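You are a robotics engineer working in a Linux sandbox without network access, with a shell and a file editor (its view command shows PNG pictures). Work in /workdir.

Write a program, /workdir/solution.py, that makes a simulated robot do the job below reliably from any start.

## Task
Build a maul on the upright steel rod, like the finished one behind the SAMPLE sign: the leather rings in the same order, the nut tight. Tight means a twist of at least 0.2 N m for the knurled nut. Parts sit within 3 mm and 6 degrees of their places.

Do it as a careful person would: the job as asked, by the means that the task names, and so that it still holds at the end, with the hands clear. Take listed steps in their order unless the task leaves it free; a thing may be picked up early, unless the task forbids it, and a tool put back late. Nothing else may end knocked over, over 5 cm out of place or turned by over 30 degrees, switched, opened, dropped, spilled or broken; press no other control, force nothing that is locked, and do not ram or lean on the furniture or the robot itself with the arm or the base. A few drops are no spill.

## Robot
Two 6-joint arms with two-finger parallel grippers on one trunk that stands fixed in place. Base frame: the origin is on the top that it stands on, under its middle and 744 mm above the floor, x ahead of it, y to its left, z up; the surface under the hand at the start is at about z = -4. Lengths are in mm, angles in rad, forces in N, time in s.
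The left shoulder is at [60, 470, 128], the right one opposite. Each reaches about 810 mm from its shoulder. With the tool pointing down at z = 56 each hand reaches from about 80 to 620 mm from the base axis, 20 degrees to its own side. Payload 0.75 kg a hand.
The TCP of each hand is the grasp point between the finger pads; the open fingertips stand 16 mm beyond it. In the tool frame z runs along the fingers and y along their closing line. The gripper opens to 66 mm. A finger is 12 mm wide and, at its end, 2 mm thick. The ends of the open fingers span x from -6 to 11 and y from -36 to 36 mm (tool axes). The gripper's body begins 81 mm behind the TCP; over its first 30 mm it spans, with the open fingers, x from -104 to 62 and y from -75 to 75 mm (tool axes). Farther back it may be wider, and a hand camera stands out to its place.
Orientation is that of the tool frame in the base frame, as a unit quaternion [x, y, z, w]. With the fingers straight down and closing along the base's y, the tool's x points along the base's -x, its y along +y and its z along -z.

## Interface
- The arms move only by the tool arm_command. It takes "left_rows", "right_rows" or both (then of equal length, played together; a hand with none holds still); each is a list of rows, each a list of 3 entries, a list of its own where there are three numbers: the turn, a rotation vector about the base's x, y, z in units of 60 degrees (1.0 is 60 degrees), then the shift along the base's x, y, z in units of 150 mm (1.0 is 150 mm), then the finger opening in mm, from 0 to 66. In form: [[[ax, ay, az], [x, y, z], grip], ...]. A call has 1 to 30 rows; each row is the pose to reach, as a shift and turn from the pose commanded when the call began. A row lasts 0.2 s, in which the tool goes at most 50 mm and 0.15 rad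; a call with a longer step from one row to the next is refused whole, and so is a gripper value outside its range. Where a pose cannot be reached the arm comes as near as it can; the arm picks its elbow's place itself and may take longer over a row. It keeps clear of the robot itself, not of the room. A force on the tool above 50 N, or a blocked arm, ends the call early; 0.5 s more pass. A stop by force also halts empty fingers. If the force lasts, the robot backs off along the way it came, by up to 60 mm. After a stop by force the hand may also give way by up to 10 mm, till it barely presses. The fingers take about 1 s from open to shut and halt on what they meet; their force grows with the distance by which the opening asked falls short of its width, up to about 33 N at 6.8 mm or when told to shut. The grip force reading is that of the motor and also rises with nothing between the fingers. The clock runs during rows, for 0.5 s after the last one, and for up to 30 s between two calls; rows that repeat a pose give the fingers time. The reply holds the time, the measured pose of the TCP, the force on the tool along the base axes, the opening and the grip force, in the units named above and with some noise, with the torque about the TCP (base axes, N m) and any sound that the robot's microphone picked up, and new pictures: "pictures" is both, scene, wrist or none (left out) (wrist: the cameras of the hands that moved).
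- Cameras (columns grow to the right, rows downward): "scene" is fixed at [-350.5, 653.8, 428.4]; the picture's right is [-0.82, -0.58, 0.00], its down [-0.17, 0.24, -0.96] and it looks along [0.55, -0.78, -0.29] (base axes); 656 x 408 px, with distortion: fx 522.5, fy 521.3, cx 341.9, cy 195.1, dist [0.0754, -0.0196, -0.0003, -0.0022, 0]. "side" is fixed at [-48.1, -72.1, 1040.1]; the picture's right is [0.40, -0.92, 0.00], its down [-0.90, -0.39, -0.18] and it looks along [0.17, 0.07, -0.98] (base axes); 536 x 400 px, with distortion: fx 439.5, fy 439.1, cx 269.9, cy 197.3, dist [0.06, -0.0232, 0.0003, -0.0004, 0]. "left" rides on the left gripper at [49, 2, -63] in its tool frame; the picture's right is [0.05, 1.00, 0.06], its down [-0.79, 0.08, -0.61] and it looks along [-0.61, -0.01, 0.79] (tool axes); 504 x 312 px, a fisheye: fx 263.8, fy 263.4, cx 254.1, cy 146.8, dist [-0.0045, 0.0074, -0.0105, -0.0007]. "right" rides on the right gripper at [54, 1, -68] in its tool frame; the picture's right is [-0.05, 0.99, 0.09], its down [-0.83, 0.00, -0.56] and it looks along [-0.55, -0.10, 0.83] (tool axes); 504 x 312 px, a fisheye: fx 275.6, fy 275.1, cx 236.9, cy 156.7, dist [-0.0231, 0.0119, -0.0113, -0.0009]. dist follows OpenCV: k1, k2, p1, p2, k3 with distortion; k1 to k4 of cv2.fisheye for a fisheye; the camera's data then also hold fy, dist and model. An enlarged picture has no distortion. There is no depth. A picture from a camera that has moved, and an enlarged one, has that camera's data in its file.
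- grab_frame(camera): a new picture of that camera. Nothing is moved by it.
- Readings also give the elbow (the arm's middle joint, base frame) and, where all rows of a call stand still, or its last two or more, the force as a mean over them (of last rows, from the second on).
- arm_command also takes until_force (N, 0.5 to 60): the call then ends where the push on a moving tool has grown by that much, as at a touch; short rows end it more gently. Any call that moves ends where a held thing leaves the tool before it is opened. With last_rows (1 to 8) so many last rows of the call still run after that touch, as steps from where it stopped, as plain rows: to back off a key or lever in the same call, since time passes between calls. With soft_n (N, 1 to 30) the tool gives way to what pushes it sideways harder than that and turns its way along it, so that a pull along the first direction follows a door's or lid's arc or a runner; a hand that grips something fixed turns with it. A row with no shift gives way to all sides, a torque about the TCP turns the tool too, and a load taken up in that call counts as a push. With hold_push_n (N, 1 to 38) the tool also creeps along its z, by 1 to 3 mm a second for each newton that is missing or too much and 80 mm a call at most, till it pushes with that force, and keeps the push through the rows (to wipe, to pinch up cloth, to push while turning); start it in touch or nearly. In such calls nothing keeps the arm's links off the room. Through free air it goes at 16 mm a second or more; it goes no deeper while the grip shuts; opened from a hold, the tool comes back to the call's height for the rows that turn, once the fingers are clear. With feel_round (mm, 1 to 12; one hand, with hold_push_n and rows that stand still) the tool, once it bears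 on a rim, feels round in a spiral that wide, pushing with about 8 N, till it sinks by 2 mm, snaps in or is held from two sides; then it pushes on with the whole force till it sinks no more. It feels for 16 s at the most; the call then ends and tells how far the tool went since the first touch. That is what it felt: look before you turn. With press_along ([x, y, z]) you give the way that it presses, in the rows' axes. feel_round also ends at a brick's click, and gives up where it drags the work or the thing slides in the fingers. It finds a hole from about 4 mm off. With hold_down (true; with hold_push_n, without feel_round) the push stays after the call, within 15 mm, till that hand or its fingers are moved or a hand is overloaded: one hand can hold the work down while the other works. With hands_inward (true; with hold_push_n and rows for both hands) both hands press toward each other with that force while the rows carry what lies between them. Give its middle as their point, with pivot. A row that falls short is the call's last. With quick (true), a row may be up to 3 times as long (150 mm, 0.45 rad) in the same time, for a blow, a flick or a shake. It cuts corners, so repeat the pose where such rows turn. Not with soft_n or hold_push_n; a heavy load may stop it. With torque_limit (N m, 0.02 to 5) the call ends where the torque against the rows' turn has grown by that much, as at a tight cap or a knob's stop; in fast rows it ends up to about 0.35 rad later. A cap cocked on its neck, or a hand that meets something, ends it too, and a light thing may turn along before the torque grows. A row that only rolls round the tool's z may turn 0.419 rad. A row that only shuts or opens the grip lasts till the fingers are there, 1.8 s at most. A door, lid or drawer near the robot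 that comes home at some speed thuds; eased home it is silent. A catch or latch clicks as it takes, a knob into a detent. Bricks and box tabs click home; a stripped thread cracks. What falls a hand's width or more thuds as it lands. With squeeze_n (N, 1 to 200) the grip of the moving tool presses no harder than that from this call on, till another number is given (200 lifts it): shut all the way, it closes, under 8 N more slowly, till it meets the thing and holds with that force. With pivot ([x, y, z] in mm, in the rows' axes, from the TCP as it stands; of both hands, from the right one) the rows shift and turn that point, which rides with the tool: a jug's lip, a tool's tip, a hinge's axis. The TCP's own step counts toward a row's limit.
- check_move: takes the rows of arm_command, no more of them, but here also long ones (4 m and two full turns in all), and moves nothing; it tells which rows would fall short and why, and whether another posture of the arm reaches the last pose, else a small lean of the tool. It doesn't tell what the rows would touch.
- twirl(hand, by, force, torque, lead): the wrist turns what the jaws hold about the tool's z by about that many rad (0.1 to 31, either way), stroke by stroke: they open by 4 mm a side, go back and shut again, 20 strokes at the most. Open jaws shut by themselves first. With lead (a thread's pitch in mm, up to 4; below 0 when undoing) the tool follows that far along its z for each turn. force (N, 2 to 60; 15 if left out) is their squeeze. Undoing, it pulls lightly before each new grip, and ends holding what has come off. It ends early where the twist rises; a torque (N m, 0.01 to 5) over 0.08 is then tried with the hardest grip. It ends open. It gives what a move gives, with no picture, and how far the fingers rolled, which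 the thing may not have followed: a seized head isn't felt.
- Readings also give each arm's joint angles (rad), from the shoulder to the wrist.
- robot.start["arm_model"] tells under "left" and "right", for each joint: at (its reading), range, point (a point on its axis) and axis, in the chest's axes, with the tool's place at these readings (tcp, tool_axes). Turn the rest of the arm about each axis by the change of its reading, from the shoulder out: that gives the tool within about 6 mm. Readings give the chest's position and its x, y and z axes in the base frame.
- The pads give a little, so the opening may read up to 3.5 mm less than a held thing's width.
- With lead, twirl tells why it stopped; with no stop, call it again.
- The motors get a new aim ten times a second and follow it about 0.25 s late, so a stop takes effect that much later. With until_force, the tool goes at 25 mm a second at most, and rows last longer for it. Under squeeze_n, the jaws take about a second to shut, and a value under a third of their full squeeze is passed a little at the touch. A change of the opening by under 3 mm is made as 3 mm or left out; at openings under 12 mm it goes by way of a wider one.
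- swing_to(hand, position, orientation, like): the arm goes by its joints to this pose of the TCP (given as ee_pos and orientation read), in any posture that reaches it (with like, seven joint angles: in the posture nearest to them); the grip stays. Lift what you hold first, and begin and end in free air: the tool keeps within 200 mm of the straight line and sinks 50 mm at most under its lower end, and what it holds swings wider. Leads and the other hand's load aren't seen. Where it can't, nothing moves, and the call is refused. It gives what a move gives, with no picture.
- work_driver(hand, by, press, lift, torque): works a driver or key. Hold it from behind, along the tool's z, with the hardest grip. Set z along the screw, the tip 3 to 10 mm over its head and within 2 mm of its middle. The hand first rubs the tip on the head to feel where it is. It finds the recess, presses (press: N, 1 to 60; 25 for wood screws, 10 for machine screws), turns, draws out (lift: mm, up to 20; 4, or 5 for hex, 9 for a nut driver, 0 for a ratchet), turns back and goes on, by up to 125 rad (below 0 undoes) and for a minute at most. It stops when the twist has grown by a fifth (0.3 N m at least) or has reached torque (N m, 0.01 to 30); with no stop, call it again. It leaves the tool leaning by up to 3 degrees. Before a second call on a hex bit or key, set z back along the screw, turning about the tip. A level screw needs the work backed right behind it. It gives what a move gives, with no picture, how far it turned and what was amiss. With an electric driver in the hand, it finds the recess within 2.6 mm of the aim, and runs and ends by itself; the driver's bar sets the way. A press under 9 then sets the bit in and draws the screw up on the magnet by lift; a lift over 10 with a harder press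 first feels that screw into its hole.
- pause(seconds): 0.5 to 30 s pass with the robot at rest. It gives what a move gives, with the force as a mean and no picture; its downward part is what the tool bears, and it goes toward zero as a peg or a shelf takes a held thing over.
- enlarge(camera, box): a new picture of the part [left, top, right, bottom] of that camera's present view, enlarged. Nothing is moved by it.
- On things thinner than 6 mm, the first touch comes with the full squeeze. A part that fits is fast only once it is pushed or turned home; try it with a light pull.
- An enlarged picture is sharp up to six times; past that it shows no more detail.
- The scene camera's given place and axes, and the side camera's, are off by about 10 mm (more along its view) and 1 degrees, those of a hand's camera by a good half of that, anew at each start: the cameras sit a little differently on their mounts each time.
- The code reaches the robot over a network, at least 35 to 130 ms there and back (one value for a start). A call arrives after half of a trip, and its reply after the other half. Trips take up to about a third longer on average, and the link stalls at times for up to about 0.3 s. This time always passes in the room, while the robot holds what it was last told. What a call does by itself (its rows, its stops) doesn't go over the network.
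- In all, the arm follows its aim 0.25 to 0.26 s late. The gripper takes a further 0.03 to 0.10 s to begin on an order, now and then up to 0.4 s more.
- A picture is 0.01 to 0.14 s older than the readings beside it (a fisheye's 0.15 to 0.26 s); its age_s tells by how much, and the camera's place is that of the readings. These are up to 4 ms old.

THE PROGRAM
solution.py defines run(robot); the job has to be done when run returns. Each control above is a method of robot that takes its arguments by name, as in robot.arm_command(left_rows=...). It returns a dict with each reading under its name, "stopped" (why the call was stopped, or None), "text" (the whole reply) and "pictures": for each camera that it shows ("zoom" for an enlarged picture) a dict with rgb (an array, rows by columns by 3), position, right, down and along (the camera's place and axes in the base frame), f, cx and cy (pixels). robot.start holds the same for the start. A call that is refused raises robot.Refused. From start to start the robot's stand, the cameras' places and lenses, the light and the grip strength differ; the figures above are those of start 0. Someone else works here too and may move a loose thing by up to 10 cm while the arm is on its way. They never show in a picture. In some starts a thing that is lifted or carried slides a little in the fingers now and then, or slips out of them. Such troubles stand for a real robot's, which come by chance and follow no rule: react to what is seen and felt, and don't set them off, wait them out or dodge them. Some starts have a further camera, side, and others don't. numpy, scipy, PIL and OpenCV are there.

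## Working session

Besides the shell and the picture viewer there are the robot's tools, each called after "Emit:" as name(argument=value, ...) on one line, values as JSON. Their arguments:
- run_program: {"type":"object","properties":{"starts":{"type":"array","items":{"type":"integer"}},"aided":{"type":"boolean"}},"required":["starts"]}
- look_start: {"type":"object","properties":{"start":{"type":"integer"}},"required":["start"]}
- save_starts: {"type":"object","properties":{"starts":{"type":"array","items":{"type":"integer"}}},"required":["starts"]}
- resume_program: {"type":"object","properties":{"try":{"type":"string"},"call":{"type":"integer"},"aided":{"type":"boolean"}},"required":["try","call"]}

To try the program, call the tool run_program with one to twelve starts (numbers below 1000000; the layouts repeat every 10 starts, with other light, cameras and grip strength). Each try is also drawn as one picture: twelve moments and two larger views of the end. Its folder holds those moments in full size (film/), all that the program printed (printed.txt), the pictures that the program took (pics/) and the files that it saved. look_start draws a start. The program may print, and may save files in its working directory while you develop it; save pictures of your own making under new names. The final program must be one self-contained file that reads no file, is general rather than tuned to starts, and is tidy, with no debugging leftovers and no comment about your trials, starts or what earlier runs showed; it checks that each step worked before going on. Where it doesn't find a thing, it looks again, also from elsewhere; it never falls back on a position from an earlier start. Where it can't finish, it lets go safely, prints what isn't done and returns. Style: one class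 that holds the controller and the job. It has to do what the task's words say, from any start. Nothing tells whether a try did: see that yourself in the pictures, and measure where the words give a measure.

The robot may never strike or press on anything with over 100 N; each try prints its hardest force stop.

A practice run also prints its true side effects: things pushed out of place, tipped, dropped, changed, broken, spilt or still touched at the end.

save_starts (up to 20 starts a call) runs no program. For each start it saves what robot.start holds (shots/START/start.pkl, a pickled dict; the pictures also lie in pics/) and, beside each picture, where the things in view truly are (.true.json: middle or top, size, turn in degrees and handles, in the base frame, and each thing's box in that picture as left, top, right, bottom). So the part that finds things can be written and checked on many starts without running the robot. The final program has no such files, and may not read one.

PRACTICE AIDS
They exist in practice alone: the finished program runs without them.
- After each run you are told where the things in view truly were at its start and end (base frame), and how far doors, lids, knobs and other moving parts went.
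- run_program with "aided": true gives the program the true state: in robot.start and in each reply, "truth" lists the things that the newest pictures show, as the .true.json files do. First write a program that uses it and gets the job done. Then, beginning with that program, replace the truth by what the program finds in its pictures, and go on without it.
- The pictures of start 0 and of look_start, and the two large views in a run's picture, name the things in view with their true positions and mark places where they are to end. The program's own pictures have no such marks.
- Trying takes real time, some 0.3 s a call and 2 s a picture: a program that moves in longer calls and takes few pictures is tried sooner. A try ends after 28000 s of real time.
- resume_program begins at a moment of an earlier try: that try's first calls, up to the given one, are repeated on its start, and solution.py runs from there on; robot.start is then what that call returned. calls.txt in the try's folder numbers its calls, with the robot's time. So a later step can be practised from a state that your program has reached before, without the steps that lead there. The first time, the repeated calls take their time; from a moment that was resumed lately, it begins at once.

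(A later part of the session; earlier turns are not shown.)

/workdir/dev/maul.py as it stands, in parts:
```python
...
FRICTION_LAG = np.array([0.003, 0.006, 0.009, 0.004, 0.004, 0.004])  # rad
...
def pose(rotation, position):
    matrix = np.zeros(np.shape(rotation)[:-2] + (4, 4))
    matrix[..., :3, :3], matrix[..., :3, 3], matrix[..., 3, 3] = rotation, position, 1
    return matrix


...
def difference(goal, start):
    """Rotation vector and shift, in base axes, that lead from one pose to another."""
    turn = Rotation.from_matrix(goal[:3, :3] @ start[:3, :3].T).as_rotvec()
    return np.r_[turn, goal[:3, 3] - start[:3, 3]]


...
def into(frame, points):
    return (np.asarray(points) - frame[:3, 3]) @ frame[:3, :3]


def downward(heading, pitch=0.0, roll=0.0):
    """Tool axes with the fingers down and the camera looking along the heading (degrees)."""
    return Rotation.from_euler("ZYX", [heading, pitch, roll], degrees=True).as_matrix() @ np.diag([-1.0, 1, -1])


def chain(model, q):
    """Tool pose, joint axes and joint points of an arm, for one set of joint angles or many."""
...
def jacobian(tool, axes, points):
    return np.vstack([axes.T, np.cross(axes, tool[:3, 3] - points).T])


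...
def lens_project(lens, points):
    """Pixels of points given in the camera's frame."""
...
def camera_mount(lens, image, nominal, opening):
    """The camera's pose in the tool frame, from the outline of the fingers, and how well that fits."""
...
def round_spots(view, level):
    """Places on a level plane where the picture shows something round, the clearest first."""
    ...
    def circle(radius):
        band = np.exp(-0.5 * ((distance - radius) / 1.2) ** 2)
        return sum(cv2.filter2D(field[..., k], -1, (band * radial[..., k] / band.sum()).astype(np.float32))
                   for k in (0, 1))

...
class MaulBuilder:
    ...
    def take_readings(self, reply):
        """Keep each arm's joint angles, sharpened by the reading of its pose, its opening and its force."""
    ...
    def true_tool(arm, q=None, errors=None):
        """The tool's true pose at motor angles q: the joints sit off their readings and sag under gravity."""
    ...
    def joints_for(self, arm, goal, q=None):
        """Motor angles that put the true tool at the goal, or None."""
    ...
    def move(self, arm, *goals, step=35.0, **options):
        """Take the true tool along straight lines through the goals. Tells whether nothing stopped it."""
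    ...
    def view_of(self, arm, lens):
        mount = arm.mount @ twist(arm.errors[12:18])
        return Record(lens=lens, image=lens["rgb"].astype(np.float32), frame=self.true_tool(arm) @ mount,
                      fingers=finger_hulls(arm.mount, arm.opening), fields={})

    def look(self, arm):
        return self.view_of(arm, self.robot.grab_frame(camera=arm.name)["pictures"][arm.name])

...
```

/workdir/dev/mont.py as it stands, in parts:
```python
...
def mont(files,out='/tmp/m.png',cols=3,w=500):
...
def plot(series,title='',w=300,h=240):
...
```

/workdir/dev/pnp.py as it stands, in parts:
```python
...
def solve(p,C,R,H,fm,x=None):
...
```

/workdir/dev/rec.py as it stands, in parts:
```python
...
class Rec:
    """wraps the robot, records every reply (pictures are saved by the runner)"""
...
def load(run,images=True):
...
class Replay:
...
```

View /tmp/m.png

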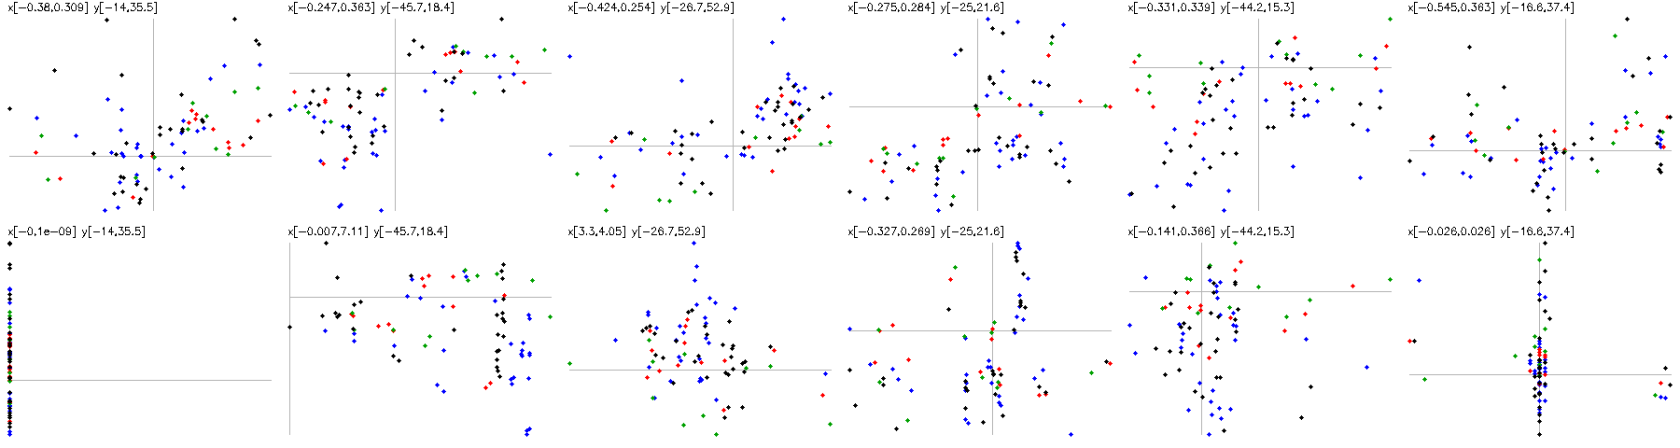

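View /workdir/start0/pics/000_scene.png

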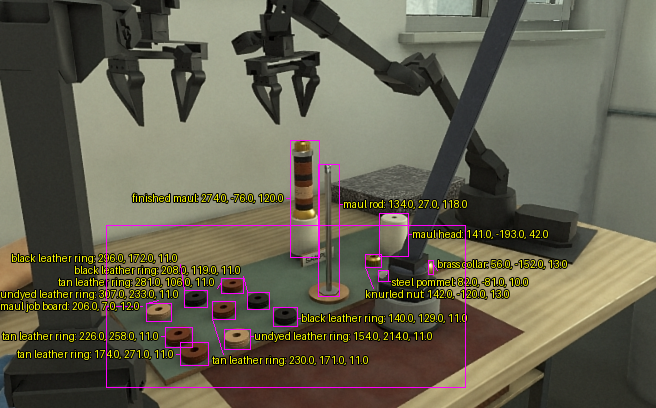

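```bash
cd /workdir && cat > dev/lag.py <<'EOF'
import sys; sys.path.insert(0,'/workdir/dev')
from maul import *
from rec import *
from mont import *
P=[[] for _ in range(12)]
for ri,run in enumerate(sys.argv[1:]):
  C=load(run,False);b=MaulBuilder(Record(start=C[0]['reply']))
  for a in b.arms:
    b.take_readings(C[0]['reply']);T=chain(a.model,a.q)[0];T0=T.copy();D=[]
    for c in C[1:]:
        q0=a.q;b.take_readings(c['reply']);rows=c['args'].get(a.name+'_rows')
        if not rows:continue
        if 'short' in c['reply']['text'] or c['reply']['stopped']: print(run,a.name,c['n'],c['reply']['text'][:300])
        Ts=[T]+[pose(Rotation.from_rotvec(np.array(r[0])*np.pi/3).as_matrix()@T[:3,:3],T[:3,3]+np.array(r[1])*150) for r in rows];T=Ts[-1]
        qc=b.joints_for(a,T);qp=b.joints_for(a,Ts[max(-len(Ts),-3)])
        if qc is None or qp is None: continue
        e=np.zeros(24);e[6:12]=1e-4;J=jacobian(*chain(a.model,a.q));tq=np.linalg.solve(J,difference(b.true_tool(a,a.q,e),b.true_tool(a)))*1e4
        M=np.eye(6);M[:3,:3]=T[:3,:3]
        D.append((qc-a.q,qc-qp,tq,np.linalg.solve(J,M),c['n']))
    D=D[1:]
    L,d,tq,M,n=map(np.array,zip(*D))
    def res(x):
        return ((L+M@x[:6]-np.tanh(d/.003)*x[6:12]-tq*x[12:18])/.002).ravel()
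    x=least_squares(res,np.zeros(18),loss='soft_l1').x
    print(run,a.name,'off',x[:3]*1e3,x[3:6],'fric',x[6:12]*1e3,'sag',x[13:17]*1e3,'rms',(res(x).reshape(-1,6)*2).std(0))
    L=L+M@x[:6]
    for j in range(6):
        P[j].append((np.sign(d[:,j])*np.sqrt(abs(d[:,j])),L[:,j]*1e3));P[6+j].append((tq[:,j].round(3),L[:,j]*1e3))
mont([plot(p) for p in P],cols=6,w=300)
EOF
python3 dev/lag.py runs/006_start3 runs/006_start9; python3 - <<'EOF'
import sys; sys.path.insert(0,'/workdir/dev')
from rec import *
C=load('runs/006_start3',False)
for c in C[1:4]: print(c['name'],c['reply']['text'],c['reply'].keys())
EOF
```

```text
runs/006_start3 left off [ 13.55 -11.41   1.78] [-1.42  0.31  5.91] fric [3.47 9.08 6.8  4.42 3.45 4.91] sag [ -3.35  -1.9   -9.77 -17.72] rms [3.1  4.83 6.55 2.3  3.92 3.18]
runs/006_start3 right off [ -0.91 -11.56  -2.01] [-0.33  0.31  3.57] fric [4.76 9.54 7.55 2.85 4.37 3.95] sag [ -2.3   -2.76 -16.16  18.92] rms [1.86 3.65 5.66 1.71 3.38 3.44]
runs/006_start9 left off [  1.09 -14.74   1.5 ] [ 0.53 -0.71  2.72] fric [ 3.85 11.8  10.    3.64  3.5   3.62] sag [ -1.72  -3.17  -6.54 -10.19] rms [3.42 1.69 3.7  2.32 5.26 5.62]
runs/006_start9 right off [-11.26 -12.61   0.28] [-0.88 -1.48  5.51] fric [1.87 5.93 7.33 1.5  5.05 2.48] sag [ -3.04  -1.75 -12.85  -5.16] rms [4.33 4.83 3.14 1.95 2.7  3.82]
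arm_command time: 1.0
left_ee_pos: [286.8, 207.2, 321.5]
left_orientation: [0.002, 1.0, 0.004, -0.003]
left_ft_force: [-3.2, 2.9, -3.7]
left_ft_torque: [-0.04, -0.1, 0.01]
left_opening: 65.9
left_grip_force: 0.1
left_joint angles: [0.859, 0.017, 0.0, 1.234, 0.0, 1.902, 0.855]
left_elbow: [101.9, 421.0, 427.2]
right_ee_pos: [300.5, -469.6, 324.6]
right_orientation: [0.0, 1.0, 0.001, -0.005]
right_ft_force: [-0.2, 0.6, 1.0]
right_ft_torque: [-0.05, -0.01, -0.02]
right_opening: 65.9
right_grip_force: 0.1
right_joint angles: [0.002, -0.335, 0.0, 1.588, 0.002, 1.899, 0.002]
right_elbow: [18.1, -469.9, 431.0]
left joints allow a turn about the tool's z of: [3.84, -2.094]
chest position: [0.1, 0.0, 128.1]
chest axes: [[1.0, 0.0, 0.0], [0.0, 1.0, 0.0], [0.0, 0.0, 1.0]] dict_keys(['stopped', 'text', 'time', 'left_ee_pos', 'left_orientation', 'left_ft_force', 'left_ft_torque', 'left_opening', 'left_grip_force', 'left_joint angles', 'left_elbow', 'right_ee_pos', 'right_orientation', 'right_ft_force', 'right_ft_torque', 'right_opening', 'right_grip_force', 'right_joint angles', 'right_elbow', "left joints allow a turn about the tool's z of", 'chest position', 'chest axes', 'truth', 'pictures'])
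arm_command time: 2.0
left_ee_pos: [286.8, 207.2, 321.6]
left_orientation: [0.002, 1.0, 0.004, -0.003]
left_ft_force: [-4.0, 3.6, -4.5]
left_ft_torque: [-0.02, -0.11, 0.04]
left_opening: 65.9
left_grip_force: 0.1
left_joint angles: [0.859, 0.017, 0.0, 1.234, 0.0, 1.902, 0.855]
left_elbow: [101.9, 421.0, 427.2]
right_ee_pos: [301.0, -469.5, 319.3]
right_orientation: [0.0, 1.0, 0.001, -0.009]
right_ft_force: [4.0, 0.6, 3.2]
right_ft_torque: [-0.05, 0.08, 0.01]
right_opening: 65.9
right_grip_force: 0.0
right_joint angles: [0.0, -0.335, 0.0, 1.607, 0.002, 1.887, 0.002]
right_elbow: [18.1, -469.9, 431.0]
right joints allow a turn about the tool's z of: [2.967, -2.967]
chest position: [0.1, 0.0, 128.1]
chest axes: [[1.0, 0.0, 0.0], [0.0, 1.0, 0.0], [0.0, 0.0, 1.0]] dict_keys(['stopped', 'text', 'time', 'left_ee_pos', 'left_orientation', 'left_ft_force', 'left_ft_torque', 'left_opening', 'left_grip_force', 'left_joint angles', 'left_elbow', 'right_ee_pos', 'right_orientation', 'right_ft_force', 'right_ft_torque', 'right_opening', 'right_grip_force', 'right_joint angles', 'right_elbow', "right joints allow a turn about the tool's z of", 'chest position', 'chest axes', 'truth', 'pictures'])
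arm_command time: 5.5
left_ee_pos: [189.4, 360.5, 311.9]
left_orientation: [0.673, 0.736, 0.041, -0.059]
left_ft_force: [2.0, -2.3, 2.3]
left_ft_torque: [-0.13, -0.07, -0.05]
left_opening: 65.9
left_grip_force: 0.0
left_joint angles: [0.792, -0.504, 0.0, 1.77, -0.084, 1.997, -0.719]
left_elbow: [-5.2, 536.1, 419.0]
right_ee_pos: [301.0, -469.5, 319.3]
right_orientation: [0.0, 1.0, 0.001, -0.009]
right_ft_force: [4.3, 0.9, 2.4]
right_ft_torque: [-0.03, 0.06, -0.04]
right_opening: 65.9
right_grip_force: 0.0
right_joint angles: [0.0, -0.335, 0.0, 1.607, 0.002, 1.887, 0.002]
right_elbow: [18.1, -469.9, 431.0]
left joints allow a turn about the tool's z of: [2.269, -3.665]
chest position: [0.1, 0.0, 128.1]
chest axes: [[1.0, 0.0, 0.0], [0.0, 1.0, 0.0], [0.0, 0.0, 1.0]] dict_keys(['stopped', 'text', 'time', 'left_ee_pos', 'left_orientation', 'left_ft_force', 'left_ft_torque', 'left_opening', 'left_grip_force', 'left_joint angles', 'left_elbow', 'right_ee_pos', 'right_orientation', 'right_ft_force', 'right_ft_torque', 'right_opening', 'right_grip_force', 'right_joint angles', 'right_elbow', "left joints allow a turn about the tool's z of", 'chest position', 'chest axes', 'truth', 'pictures'])
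```

View /tmp/m.png

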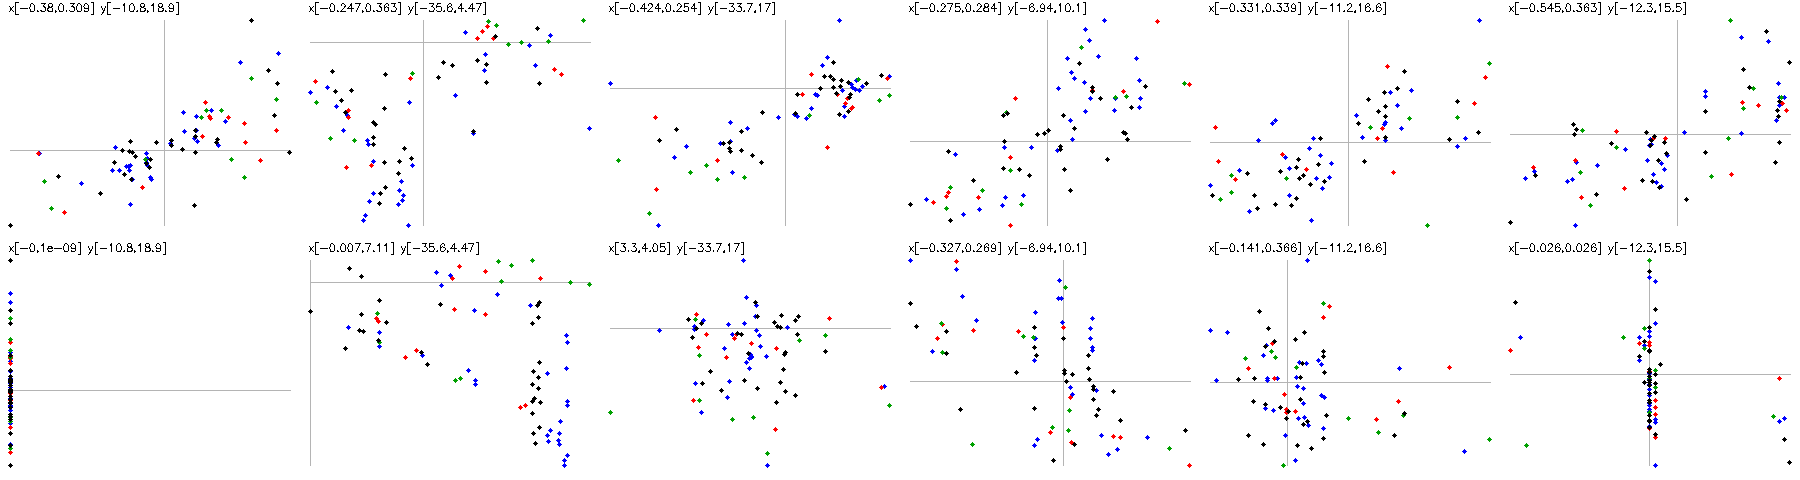

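```bash
cd /workdir && cat > solution.py <<'EOF'
import sys; sys.path.insert(0,'/workdir/dev')
from maul import *
from rec import *
def run(robot):
    robot=Rec(robot);b=MaulBuilder(robot);D=[]
    for a in b.arms:
        b.move(a,pose(downward(-85*a.side,8),[190,360*a.side,310]))
    for a in b.arms:
      for P in (pose(downward(-80*a.side,-25),[170,20*a.side,290]),pose(downward(-70*a.side,-25),[200,230*a.side,140])):
        b.move(a,P);q0=a.q.copy();c=np.zeros(6);d=[(c,a.q-q0)]
        for st in [0,0]+[.003]*14+[-.003]*18+[.001]*0+[.003]*14+[0,-.03,0,.03,0,.001,.001,.001,.001,.001,.001,-.06,.06,-.06,.06]:
            T0=chain(a.model,q0+c)[0];c=c+st;s=difference(chain(a.model,q0+c)[0],T0)
            row=[(s[:3]/np.radians(60)).tolist(),(s[3:]/150).tolist(),66.]
            b.take_readings(robot.arm_command(**{a.name+'_rows':[row]}))
            d.append((c,a.q-q0))
        D.append(np.array(d));a.lag=FRICTION_LAG.copy()
      b.move(a,pose(downward(-85*a.side,8),[190,360*a.side,310]))
    pickle.dump(D,open('hyst.pkl','wb'))
EOF
```

```text
(no output)
```

Emit:
run_program(starts=[0,3], aided=true)

```text
start 0: the program crashed; ended at 57 s after 63 calls; force stops 0; side effects: none; picture: runs/007_start0/film.png
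truly, at the start (base frame, mm): maul head middle [141.0, -193.0, 42.0], turned 124.0 degrees; brass collar middle [56.0, -152.0, 13.0], turned -1.0 degrees; black leather ring middle [208.0, 119.0, 11.0], turned -89.0 degrees; tan leather ring middle [281.0, 106.0, 11.0], turned 172.0 degrees; undyed leather ring middle [307.0, 233.0, 11.0], turned -13.0 degrees; undyed leather ring middle [154.0, 214.0, 11.0], turned 173.0 degrees; tan leather ring middle [226.0, 258.0, 11.0], turned 93.0 degrees; black leather ring middle [140.0, 129.0, 11.0], turned -125.0 degrees; tan leather ring middle [174.0, 271.0, 11.0], turned 37.0 degrees; tan leather ring middle [230.0, 171.0, 11.0], turned 113.0 degrees; black leather ring middle [296.0, 172.0, 11.0], turned -70.0 degrees; steel pommel middle [82.0, -81.0, 10.0], turned -57.0 degrees; knurled nut middle [142.0, -120.0, 13.0], turned 61.0 degrees; finished maul middle [274.0, -76.0, 120.0], turned -105.0 degrees; maul rod middle [134.0, 27.0, 118.0], turned -105.0 degrees; maul job board middle [206.0, 7.0, 12.0], turned -105.0 degrees
truly, at the end (base frame, mm): maul head middle [141.0, -193.0, 42.0], turned 124.0 degrees; brass collar middle [56.0, -152.0, 13.0], turned -1.0 degrees; black leather ring middle [208.0, 119.0, 11.0], turned -89.0 degrees; tan leather ring middle [281.0, 106.0, 11.0], turned 172.0 degrees; undyed leather ring middle [307.0, 233.0, 11.0], turned -13.0 degrees; undyed leather ring middle [154.0, 214.0, 11.0], turned 173.0 degrees; tan leather ring middle [226.0, 258.0, 11.0], turned 93.0 degrees; black leather ring middle [140.0, 129.0, 11.0], turned -125.0 degrees; tan leather ring middle [174.0, 271.0, 11.0], turned 37.0 degrees; tan leather ring middle [230.0, 171.0, 11.0], turned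 113.0 degrees; black leather ring middle [296.0, 172.0, 11.0], turned -70.0 degrees; steel pommel middle [82.0, -81.0, 10.0], turned -57.0 degrees; knurled nut middle [142.0, -120.0, 13.0], turned 61.0 degrees; maul rod middle [134.0, 27.0, 118.0], turned -105.0 degrees; finished maul middle [274.0, -76.0, 120.0], turned -105.0 degrees; maul job board middle [206.0, 7.0, 12.0], turned -105.0 degrees
Traceback (most recent call last):
  File "solution.py", line 14, in run
    b.take_readings(robot.arm_command(**{a.name+'_rows':[row]}))
                    ~~~~~~~~~~~~~~~~~^^^^^^^^^^^^^^^^^^^^^^^^^^
  File "/workdir/dev/rec.py", line 18, in f
    r=getattr(s._r,name)(**k);s.n+=1;s._put(name,k,r);return r
Refused: row 1 steps farther than a row can; nothing moved

start 3: the program crashed; ended at 57 s after 63 calls; force stops 0; side effects: none; picture: runs/007_start3/film.png
truly, at the start (base frame, mm): maul head middle [222.0, -178.0, 44.0], turned -96.0 degrees; brass collar middle [130.0, -121.0, 14.0], turned -27.0 degrees; black leather ring middle [269.0, 222.0, 12.0], turned 160.0 degrees; tan leather ring middle [342.0, 258.0, 12.0], turned -105.0 degrees; undyed leather ring middle [339.0, 202.0, 12.0], turned 125.0 degrees; undyed leather ring middle [218.0, 230.0, 12.0], turned -64.0 degrees; tan leather ring middle [332.0, 142.0, 12.0], turned -156.0 degrees; black leather ring middle [269.0, 308.0, 12.0], turned 108.0 degrees; tan leather ring middle [202.0, 302.0, 12.0], turned -112.0 degrees; tan leather ring middle [190.0, 166.0, 12.0], turned -57.0 degrees; black leather ring middle [270.0, 169.0, 12.0], turned 50.0 degrees; steel pommel middle [156.0, -53.0, 11.0], turned -151.0 degrees; knurled nut middle [230.0, -56.0, 14.0], turned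 -168.0 degrees; maul rod middle [193.0, 62.0, 121.0], turned -100.0 degrees; finished maul middle [343.0, -30.0, 123.0], turned -100.0 degrees; granite stamping slab middle [435.0, -481.0, 22.0], turned -96.0 degrees
truly, at the end (base frame, mm): maul head middle [222.0, -178.0, 44.0], turned -96.0 degrees; brass collar middle [130.0, -121.0, 14.0], turned -27.0 degrees; black leather ring middle [269.0, 222.0, 12.0], turned 160.0 degrees; tan leather ring middle [342.0, 258.0, 12.0], turned -105.0 degrees; undyed leather ring middle [339.0, 202.0, 12.0], turned 125.0 degrees; undyed leather ring middle [218.0, 230.0, 12.0], turned -64.0 degrees; tan leather ring middle [332.0, 142.0, 12.0], turned -156.0 degrees; black leather ring middle [269.0, 308.0, 12.0], turned 108.0 degrees; tan leather ring middle [202.0, 302.0, 12.0], turned -112.0 degrees; tan leather ring middle [190.0, 166.0, 12.0], turned -57.0 degrees; black leather ring middle [270.0, 169.0, 12.0], turned 50.0 degrees; steel pommel middle [156.0, -53.0, 11.0], turned -151.0 degrees; knurled nut middle [230.0, -56.0, 14.0], turned -168.0 degrees; maul rod middle [193.0, 62.0, 121.0], turned -100.0 degrees; finished maul middle [343.0, -30.0, 123.0], turned -100.0 degrees; maul job board middle [267.0, 49.0, 13.0], turned -100.0 degrees
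Traceback (most recent call last):
  File "solution.py", line 14, in run
    b.take_readings(robot.arm_command(**{a.name+'_rows':[row]}))
                    ~~~~~~~~~~~~~~~~~^^^^^^^^^^^^^^^^^^^^^^^^^^
  File "/workdir/dev/rec.py", line 18, in f
    r=getattr(s._r,name)(**k);s.n+=1;s._put(name,k,r);return r
Refused: row 1 steps farther than a row can; nothing moved
```

```bash
cd /workdir && sed -i 's/,-.06,.06,-.06,.06\]/,-.04,.04,-.04,.04]/' solution.py
```

```text
(no output)
```

Emit:
run_program(starts=[0], aided=true)

```text
start 0: the program ran to its end; ended at 222 s after 260 calls; force stops 0; side effects: none; picture: runs/008_start0/film.png
truly, at the start (base frame, mm): maul head middle [141.0, -193.0, 42.0], turned 124.0 degrees; brass collar middle [56.0, -152.0, 13.0], turned -1.0 degrees; black leather ring middle [208.0, 119.0, 11.0], turned -89.0 degrees; tan leather ring middle [281.0, 106.0, 11.0], turned 172.0 degrees; undyed leather ring middle [307.0, 233.0, 11.0], turned -13.0 degrees; undyed leather ring middle [154.0, 214.0, 11.0], turned 173.0 degrees; tan leather ring middle [226.0, 258.0, 11.0], turned 93.0 degrees; black leather ring middle [140.0, 129.0, 11.0], turned -125.0 degrees; tan leather ring middle [174.0, 271.0, 11.0], turned 37.0 degrees; tan leather ring middle [230.0, 171.0, 11.0], turned 113.0 degrees; black leather ring middle [296.0, 172.0, 11.0], turned -70.0 degrees; steel pommel middle [82.0, -81.0, 10.0], turned -57.0 degrees; knurled nut middle [142.0, -120.0, 13.0], turned 61.0 degrees; finished maul middle [274.0, -76.0, 120.0], turned -105.0 degrees; maul rod middle [134.0, 27.0, 118.0], turned -105.0 degrees; maul job board middle [206.0, 7.0, 12.0], turned -105.0 degrees
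truly, at the end (base frame, mm): maul head middle [141.0, -193.0, 42.0], turned 124.0 degrees; brass collar middle [56.0, -152.0, 13.0], turned -1.0 degrees; black leather ring middle [208.0, 119.0, 11.0], turned -89.0 degrees; tan leather ring middle [281.0, 106.0, 11.0], turned 172.0 degrees; undyed leather ring middle [307.0, 233.0, 11.0], turned -13.0 degrees; undyed leather ring middle [154.0, 214.0, 11.0], turned 173.0 degrees; tan leather ring middle [226.0, 258.0, 11.0], turned 93.0 degrees; black leather ring middle [140.0, 129.0, 11.0], turned -125.0 degrees; tan leather ring middle [174.0, 271.0, 11.0], turned 37.0 degrees; tan leather ring middle [230.0, 171.0, 11.0], turned 113.0 degrees; black leather ring middle [296.0, 172.0, 11.0], turned -70.0 degrees; steel pommel middle [82.0, -81.0, 10.0], turned -57.0 degrees; knurled nut middle [142.0, -120.0, 13.0], turned 61.0 degrees; blue flannel middle [293.0, 441.0, 16.0], its own corners [[337.0, 421.0, -4.0], [270.0, 367.0, 4.0], [189.0, 416.0, -2.0], [327.0, 534.0, -4.0]], 23% lying open; granite stamping slab middle [331.0, -534.0, 21.0], turned -98.0 degrees; finished maul middle [274.0, -76.0, 120.0], turned -105.0 degrees
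```

```bash
cd /workdir && python3 - <<'EOF'
import sys; sys.path.insert(0,'/workdir/dev')
from rec import *
from mont import *
D=pickle.load(open('runs/008_start0/hyst.pkl','rb'))
ims=[]
for d in D:
    for j in range(6):
        n=np.arange(len(d))
        ims.append(plot([(n,d[:,0,j]*1e3),(n,d[:,1,j]*1e3),(n,(d[:,0,j]-d[:,1,j])*1e3)],w=320,h=240))
mont(ims,cols=6,w=320)
EOF
```

```text
(no output)
```

View /tmp/m.png

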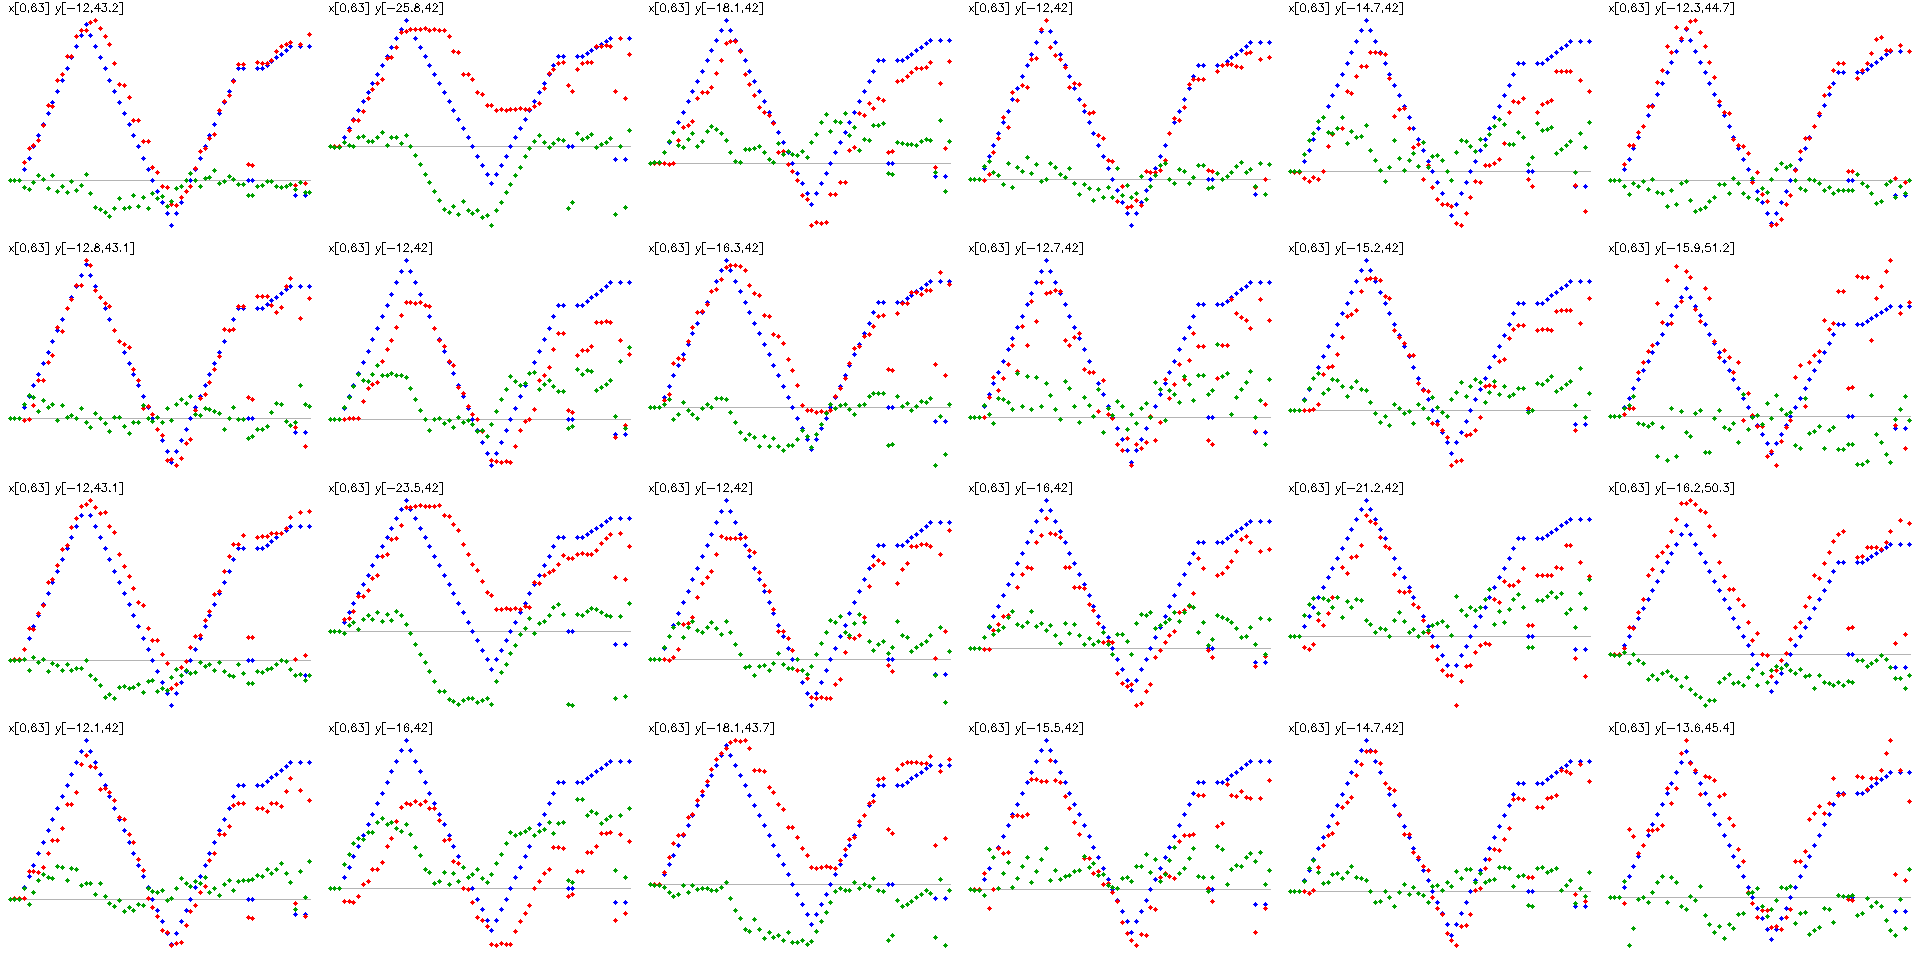

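```bash
cd /workdir && cat > /tmp/h.py <<'EOF'
import sys; sys.path.insert(0,'/workdir/dev')
from maul import *
from rec import *
from mont import *
D=pickle.load(open('runs/008_start0/hyst.pkl','rb'))
C=load('runs/008_start0',False);b=MaulBuilder(Record(start=C[0]['reply']))
ims=[]
for i,d in enumerate(D):
    a=b.arms[i//2];P=(pose(downward(-80*a.side,-25),[170,20*a.side,290]),pose(downward(-70*a.side,-25),[200,230*a.side,140]))[i%2]
    q0=b.joints_for(a,P);J=jacobian(*chain(a.model,q0))
    e=np.zeros(24);e[6:12]=1e-4;tq=np.linalg.solve(J,difference(b.true_tool(a,q0,e),b.true_tool(a,q0)))*1e4
    def sim(x):
        F=abs(x[:6]);q=np.zeros(6);Q=[]
        for c in d[:,0]:
            q=np.clip(q,c+x[6:]-F,c+x[6:]+F);Q.append(q)
        return (d[:,1]-np.array(Q))@J.T
    x=least_squares(lambda x:(sim(x*1e-3)*[200,200,200,1,1,1]).ravel(),np.r_[[3.]*6,np.zeros(6)]).x
    r=sim(x*1e-3);print('q',q0,'F',x[:6],'tq',tq,'rms',r.std(0)*[1e3,1e3,1e3,1,1,1])
    n=np.arange(len(d));ims+=[plot([(n,r[:,j]*1e3) for j in range(3)],w=480),plot([(n,r[:,j]) for j in range(3,6)],w=480)]
mont(ims,cols=4,w=480)
EOF
python3 /tmp/h.py
```

```text
q [ 1.32  0.08  1.33  0.04  1.3  -0.08] F [ 2.67 12.2   2.77  1.81  4.33  1.09] tq [-0.    5.65  4.08 -0.03  0.38 -0.  ] rms [3.76 1.93 2.34 0.56 0.57 1.05]
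q [ 0.97 -0.49  2.4   0.15  0.81 -0.34] F [ 1.99  6.14  5.65  1.31  3.   -0.  ] tq [-0.    2.22  3.89 -0.09  0.36  0.  ] rms [2.01 2.72 2.97 0.52 0.43 0.61]
q [ 1.32  0.08  1.33  0.03  1.3  -0.08] F [ 2.62 11.92  6.01  2.26  3.    2.31] tq [-0.    5.65  4.08 -0.03  0.38  0.  ] rms [3.13 2.11 2.59 0.52 0.47 0.84]
q [ 0.97 -0.48  2.4   0.15  0.81 -0.34] F [2.59 8.05 6.88 1.79 2.42 0.94] tq [-0.    2.22  3.89 -0.09  0.36  0.  ] rms [2.17 2.78 2.58 0.47 0.59 0.53]
```

View /tmp/m.png

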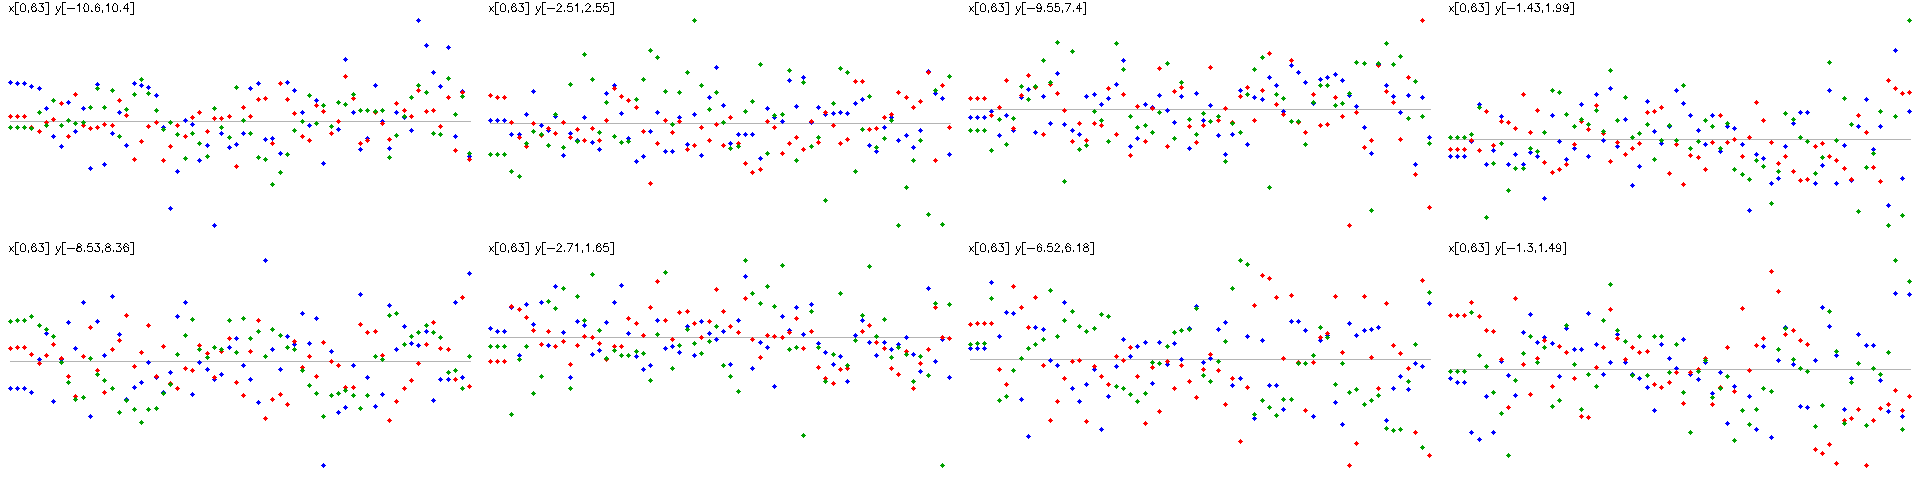

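```bash
cd /workdir && cat > /tmp/sp.py <<'EOF'
import sys; sys.path.insert(0,'/workdir/dev')
from maul import *
from rec import *
from mont import *
ims=[]
for run in ('runs/006_start3','runs/006_start9'):
    R=Replay(run);b=MaulBuilder(R)
    for a in b.arms:
        p=[c['reply']['pictures'][a.name] for c in R.calls if a.name in c['reply']['pictures']]
        a.mount,ok=camera_mount(p[0],np.mean([i['rgb'] for i in p[:3]],0).astype(np.float32),a.mount,66)
    n={'left':0,'right':0}
    for c in R.calls[1:]:
        b.take_readings(c['reply'])
        if c['name']!='grab_frame':continue
        a=b.arms[c['args']['camera']=='right'];n[a.name]+=1
        if n[a.name]>3:continue
        v=b.view_of(a,c['reply']['pictures'][a.name]);t0=time.time();S=round_spots(v,15);dt=time.time()-t0
        im=cv2.resize(v.lens['rgb'][...,::-1],None,fx=2,fy=2)
        for k,s in enumerate(S):
            u=(lens_project(v.lens,into(v.frame,s))*2).astype(int);cv2.putText(im,str(k),tuple(u),0,.7,(0,255,255),2);cv2.circle(im,tuple(u),3,(255,0,255),-1)
        ims.append(im)
print(dt);mont(ims,cols=3,w=640)
EOF
python3 /tmp/sp.py
```

```text
0.4802517890930176
```

View /tmp/m.png

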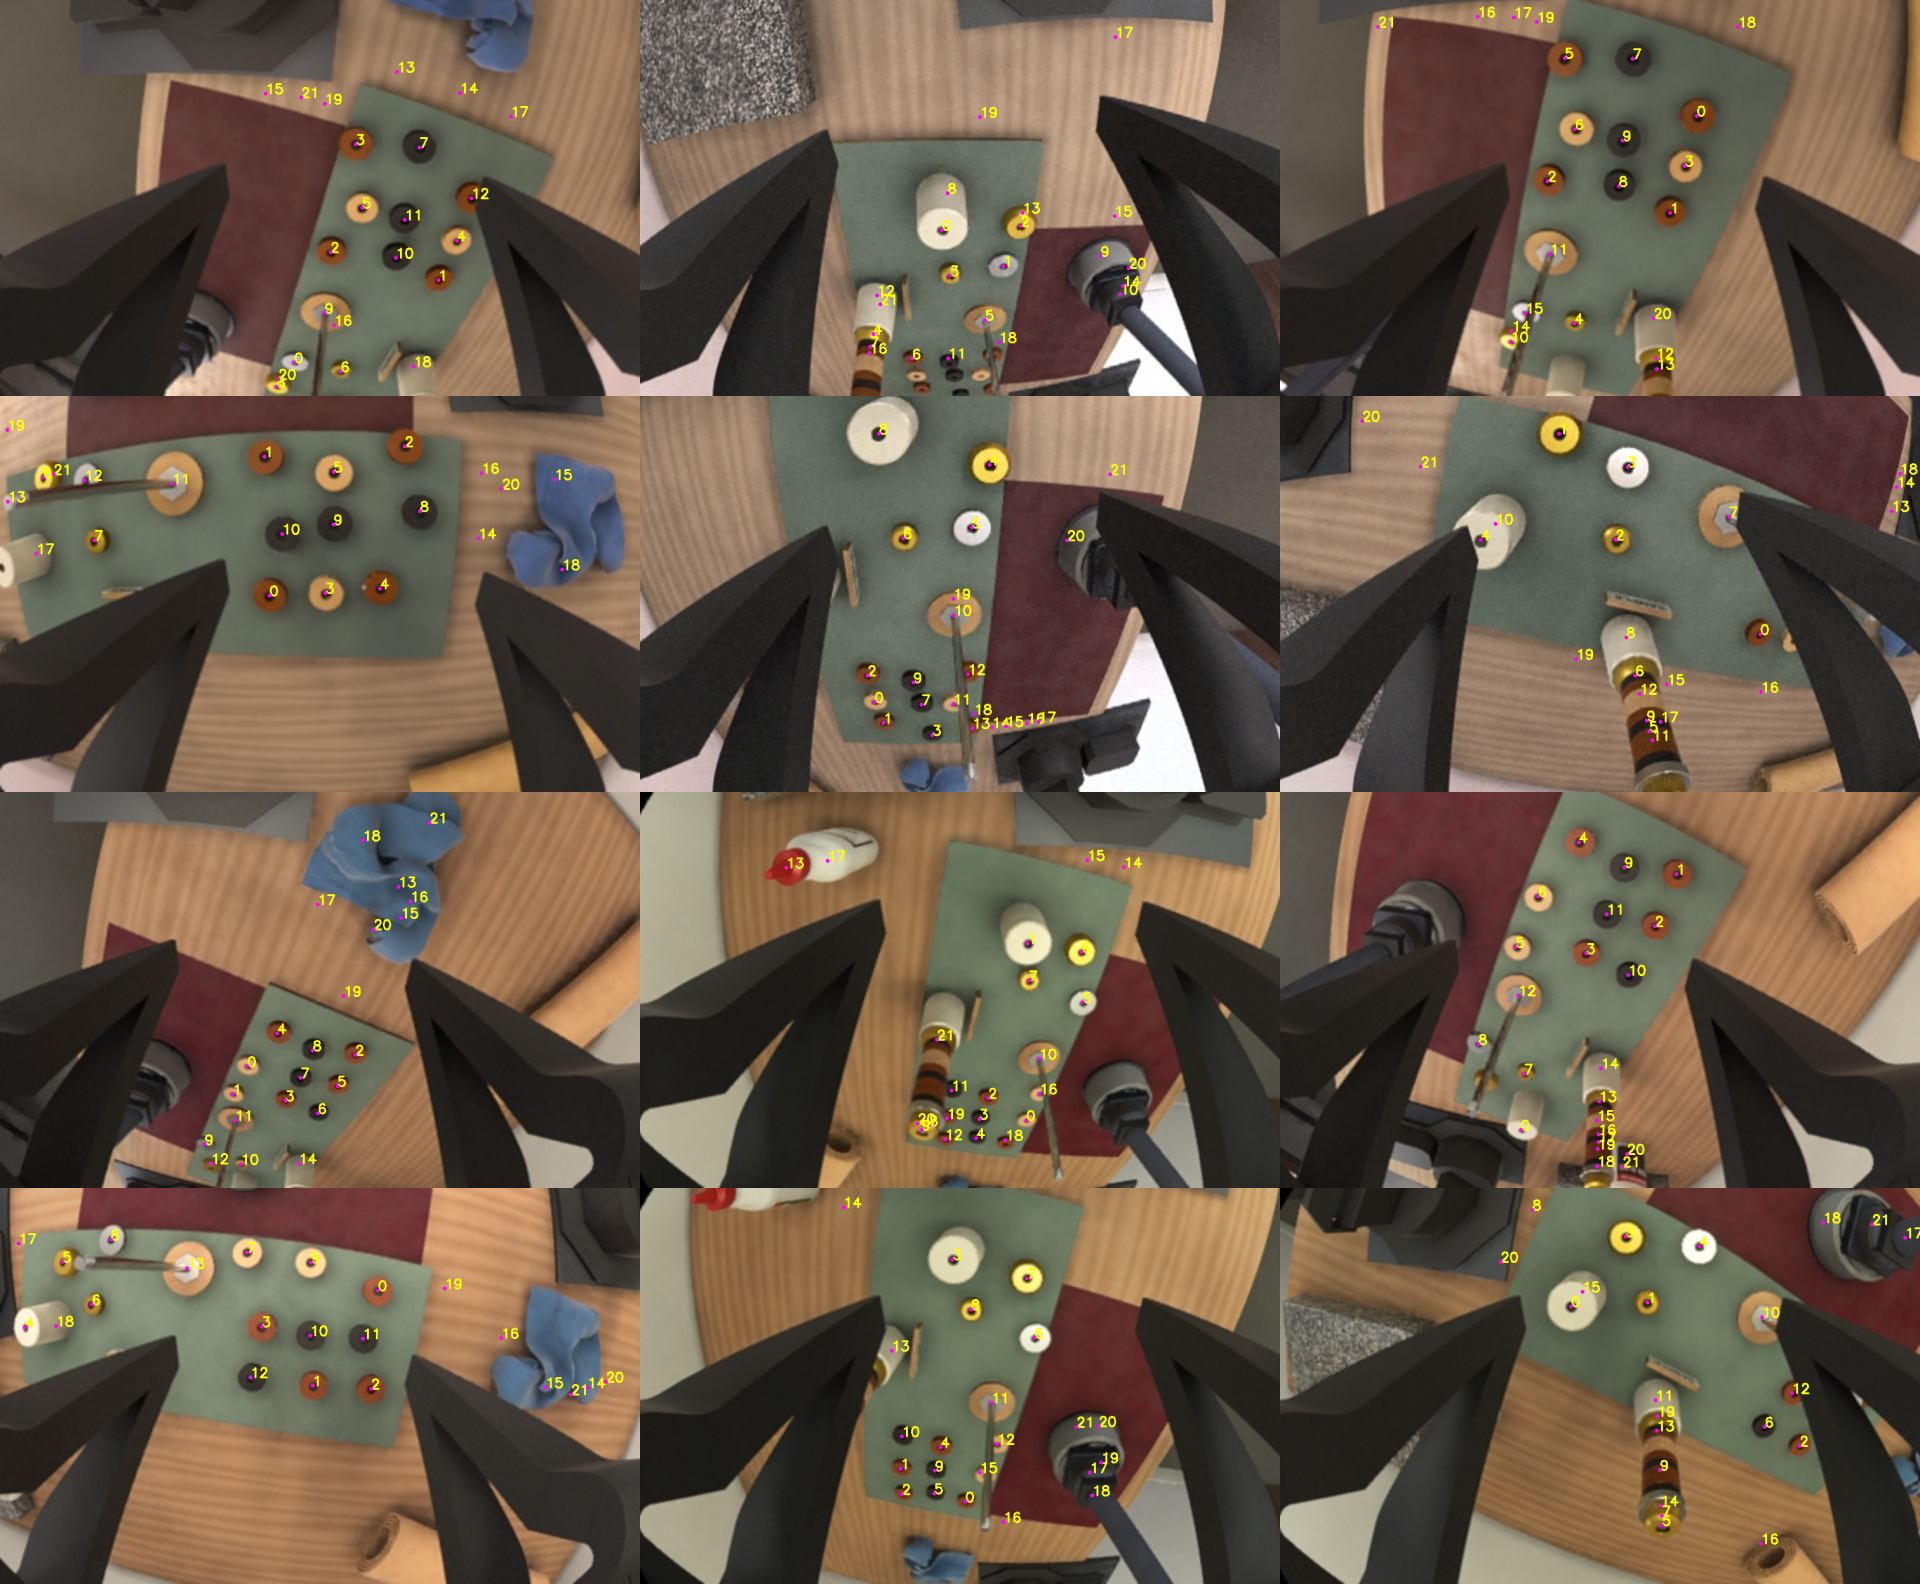

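```bash
cd /workdir && cat dev/truth.py | head -30; python3 - <<'EOF'
import json,glob,numpy as np
for s in range(20):
    T={}
    for f in glob.glob(f'shots/{s}/pics/*.true.json')+glob.glob(f'shots/{s}/*.true.json'):
        d=json.load(open(f))
        for t in (d if isinstance(d,list) else d.get('things',[])):
            if 'centre' in t: T[t['name'],round(t['centre'][0]/20),round(t['centre'][1]/20)]=t
    P=[t for t in T.values() if any(w in t['name'] for w in('ring','maul head','collar','pommel','nut'))]
    o=[]
    for t in T.values():
        if t in P or 'board' in t['name'] or 'size' not in t:continue
        d=min(np.hypot(*(np.array(t['centre'][:2])-p['centre'][:2])) for p in P)
        if d<260:o.append('%s%s h%d d%d'%(t['name'].split()[-1][:6],[int(v) for v in t['centre'][:2]],t['foot_top_z'][1],d))
    print(s,'; '.join(o))
EOF
```

```text
import pickle,json,numpy as np,cv2,glob
def truth(i):
    T={}
    for f in glob.glob(f'/workdir/shots/{i}/pics/*.true.json'):
        for t in json.load(open(f))['things']:
            T[(t['name'],tuple(t.get('centre',t.get('top',[0]))))]=t
    return list(T.values())
def start(i): return pickle.load(open(f'/workdir/shots/{i}/start.pkl','rb'))
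if __name__=='__main__':
  for i in range(2,20):
    T=truth(i)
    print('==',i, [t for t in T if 'size' not in t][:1] if i==2 else [t['name'] for t in T if 'size' not in t])
    T=[t for t in T if 'size' in t]
    r=[t for t in T if 'ring' in t['name']]
    print('  rings',r[0]['size'][1:],' '.join(f"{t['name'][0]}({t['centre'][0]:.0f},{t['centre'][1]:.0f})"+('T' if t['tilt'] else '') for t in r))
    print('  ',' | '.join(f"{t['name'].split()[-1]} {[int(x) for x in t['centre'][:2]]} {[int(x) for x in t['size'][1:]]}"+(f" z{t['foot_top_z'][0]} yaw{t['yaw']}" if 'rod' in t['name'] else '')+(f" TILT{t['tilt']}" if t['tilt'] else '') for t in sorted(T,key=lambda t:t['name']) if 'ring' not in t['name']).replace(', ',','))
0 maul[274, -76] h235 d139; rod[134, 27] h231 d102
1 maul[309, -86] h241 d137; rod[160, 8] h238 d108
2 maul[275, -162] h206 d107
3 rod[193, 62] h236 d104; maul[343, -30] h239 d115
4 maul[269, -170] h231 d99; rod[128, -71] h228 d109
5 maul[301, -88] h228 d103; rod[158, 2] h225 d94
6 maul[274, -159] h212 d107; rod[140, -70] h210 d108
7 
8 maul[256, -172] h205 d101; rod[130, -80] h202 d105
9 maul[259, -164] h206 d112; bottle[353, -375] h169 d216; rod[134, -76] h203 d68
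10 rod[134, 27] h231 d102; maul[274, -76] h235 d139
11 rod[160, 8] h238 d108
12 maul[275, -162] h206 d107; rod[145, -77] h203 d98
13 rod[193, 62] h236 d104; maul[343, -30] h239 d115
14 maul[269, -169] h231 d100; rod[128, -71] h228 d109
15 maul[301, -89] h228 d102; rod[158, 2] h225 d94
16 maul[274, -159] h212 d107; rod[140, -70] h210 d108
17 
18 maul[256, -172] h205 d101; rod[130, -80] h202 d105
19 maul[259, -164] h206 d112; bottle[353, -375] h169 d216
```

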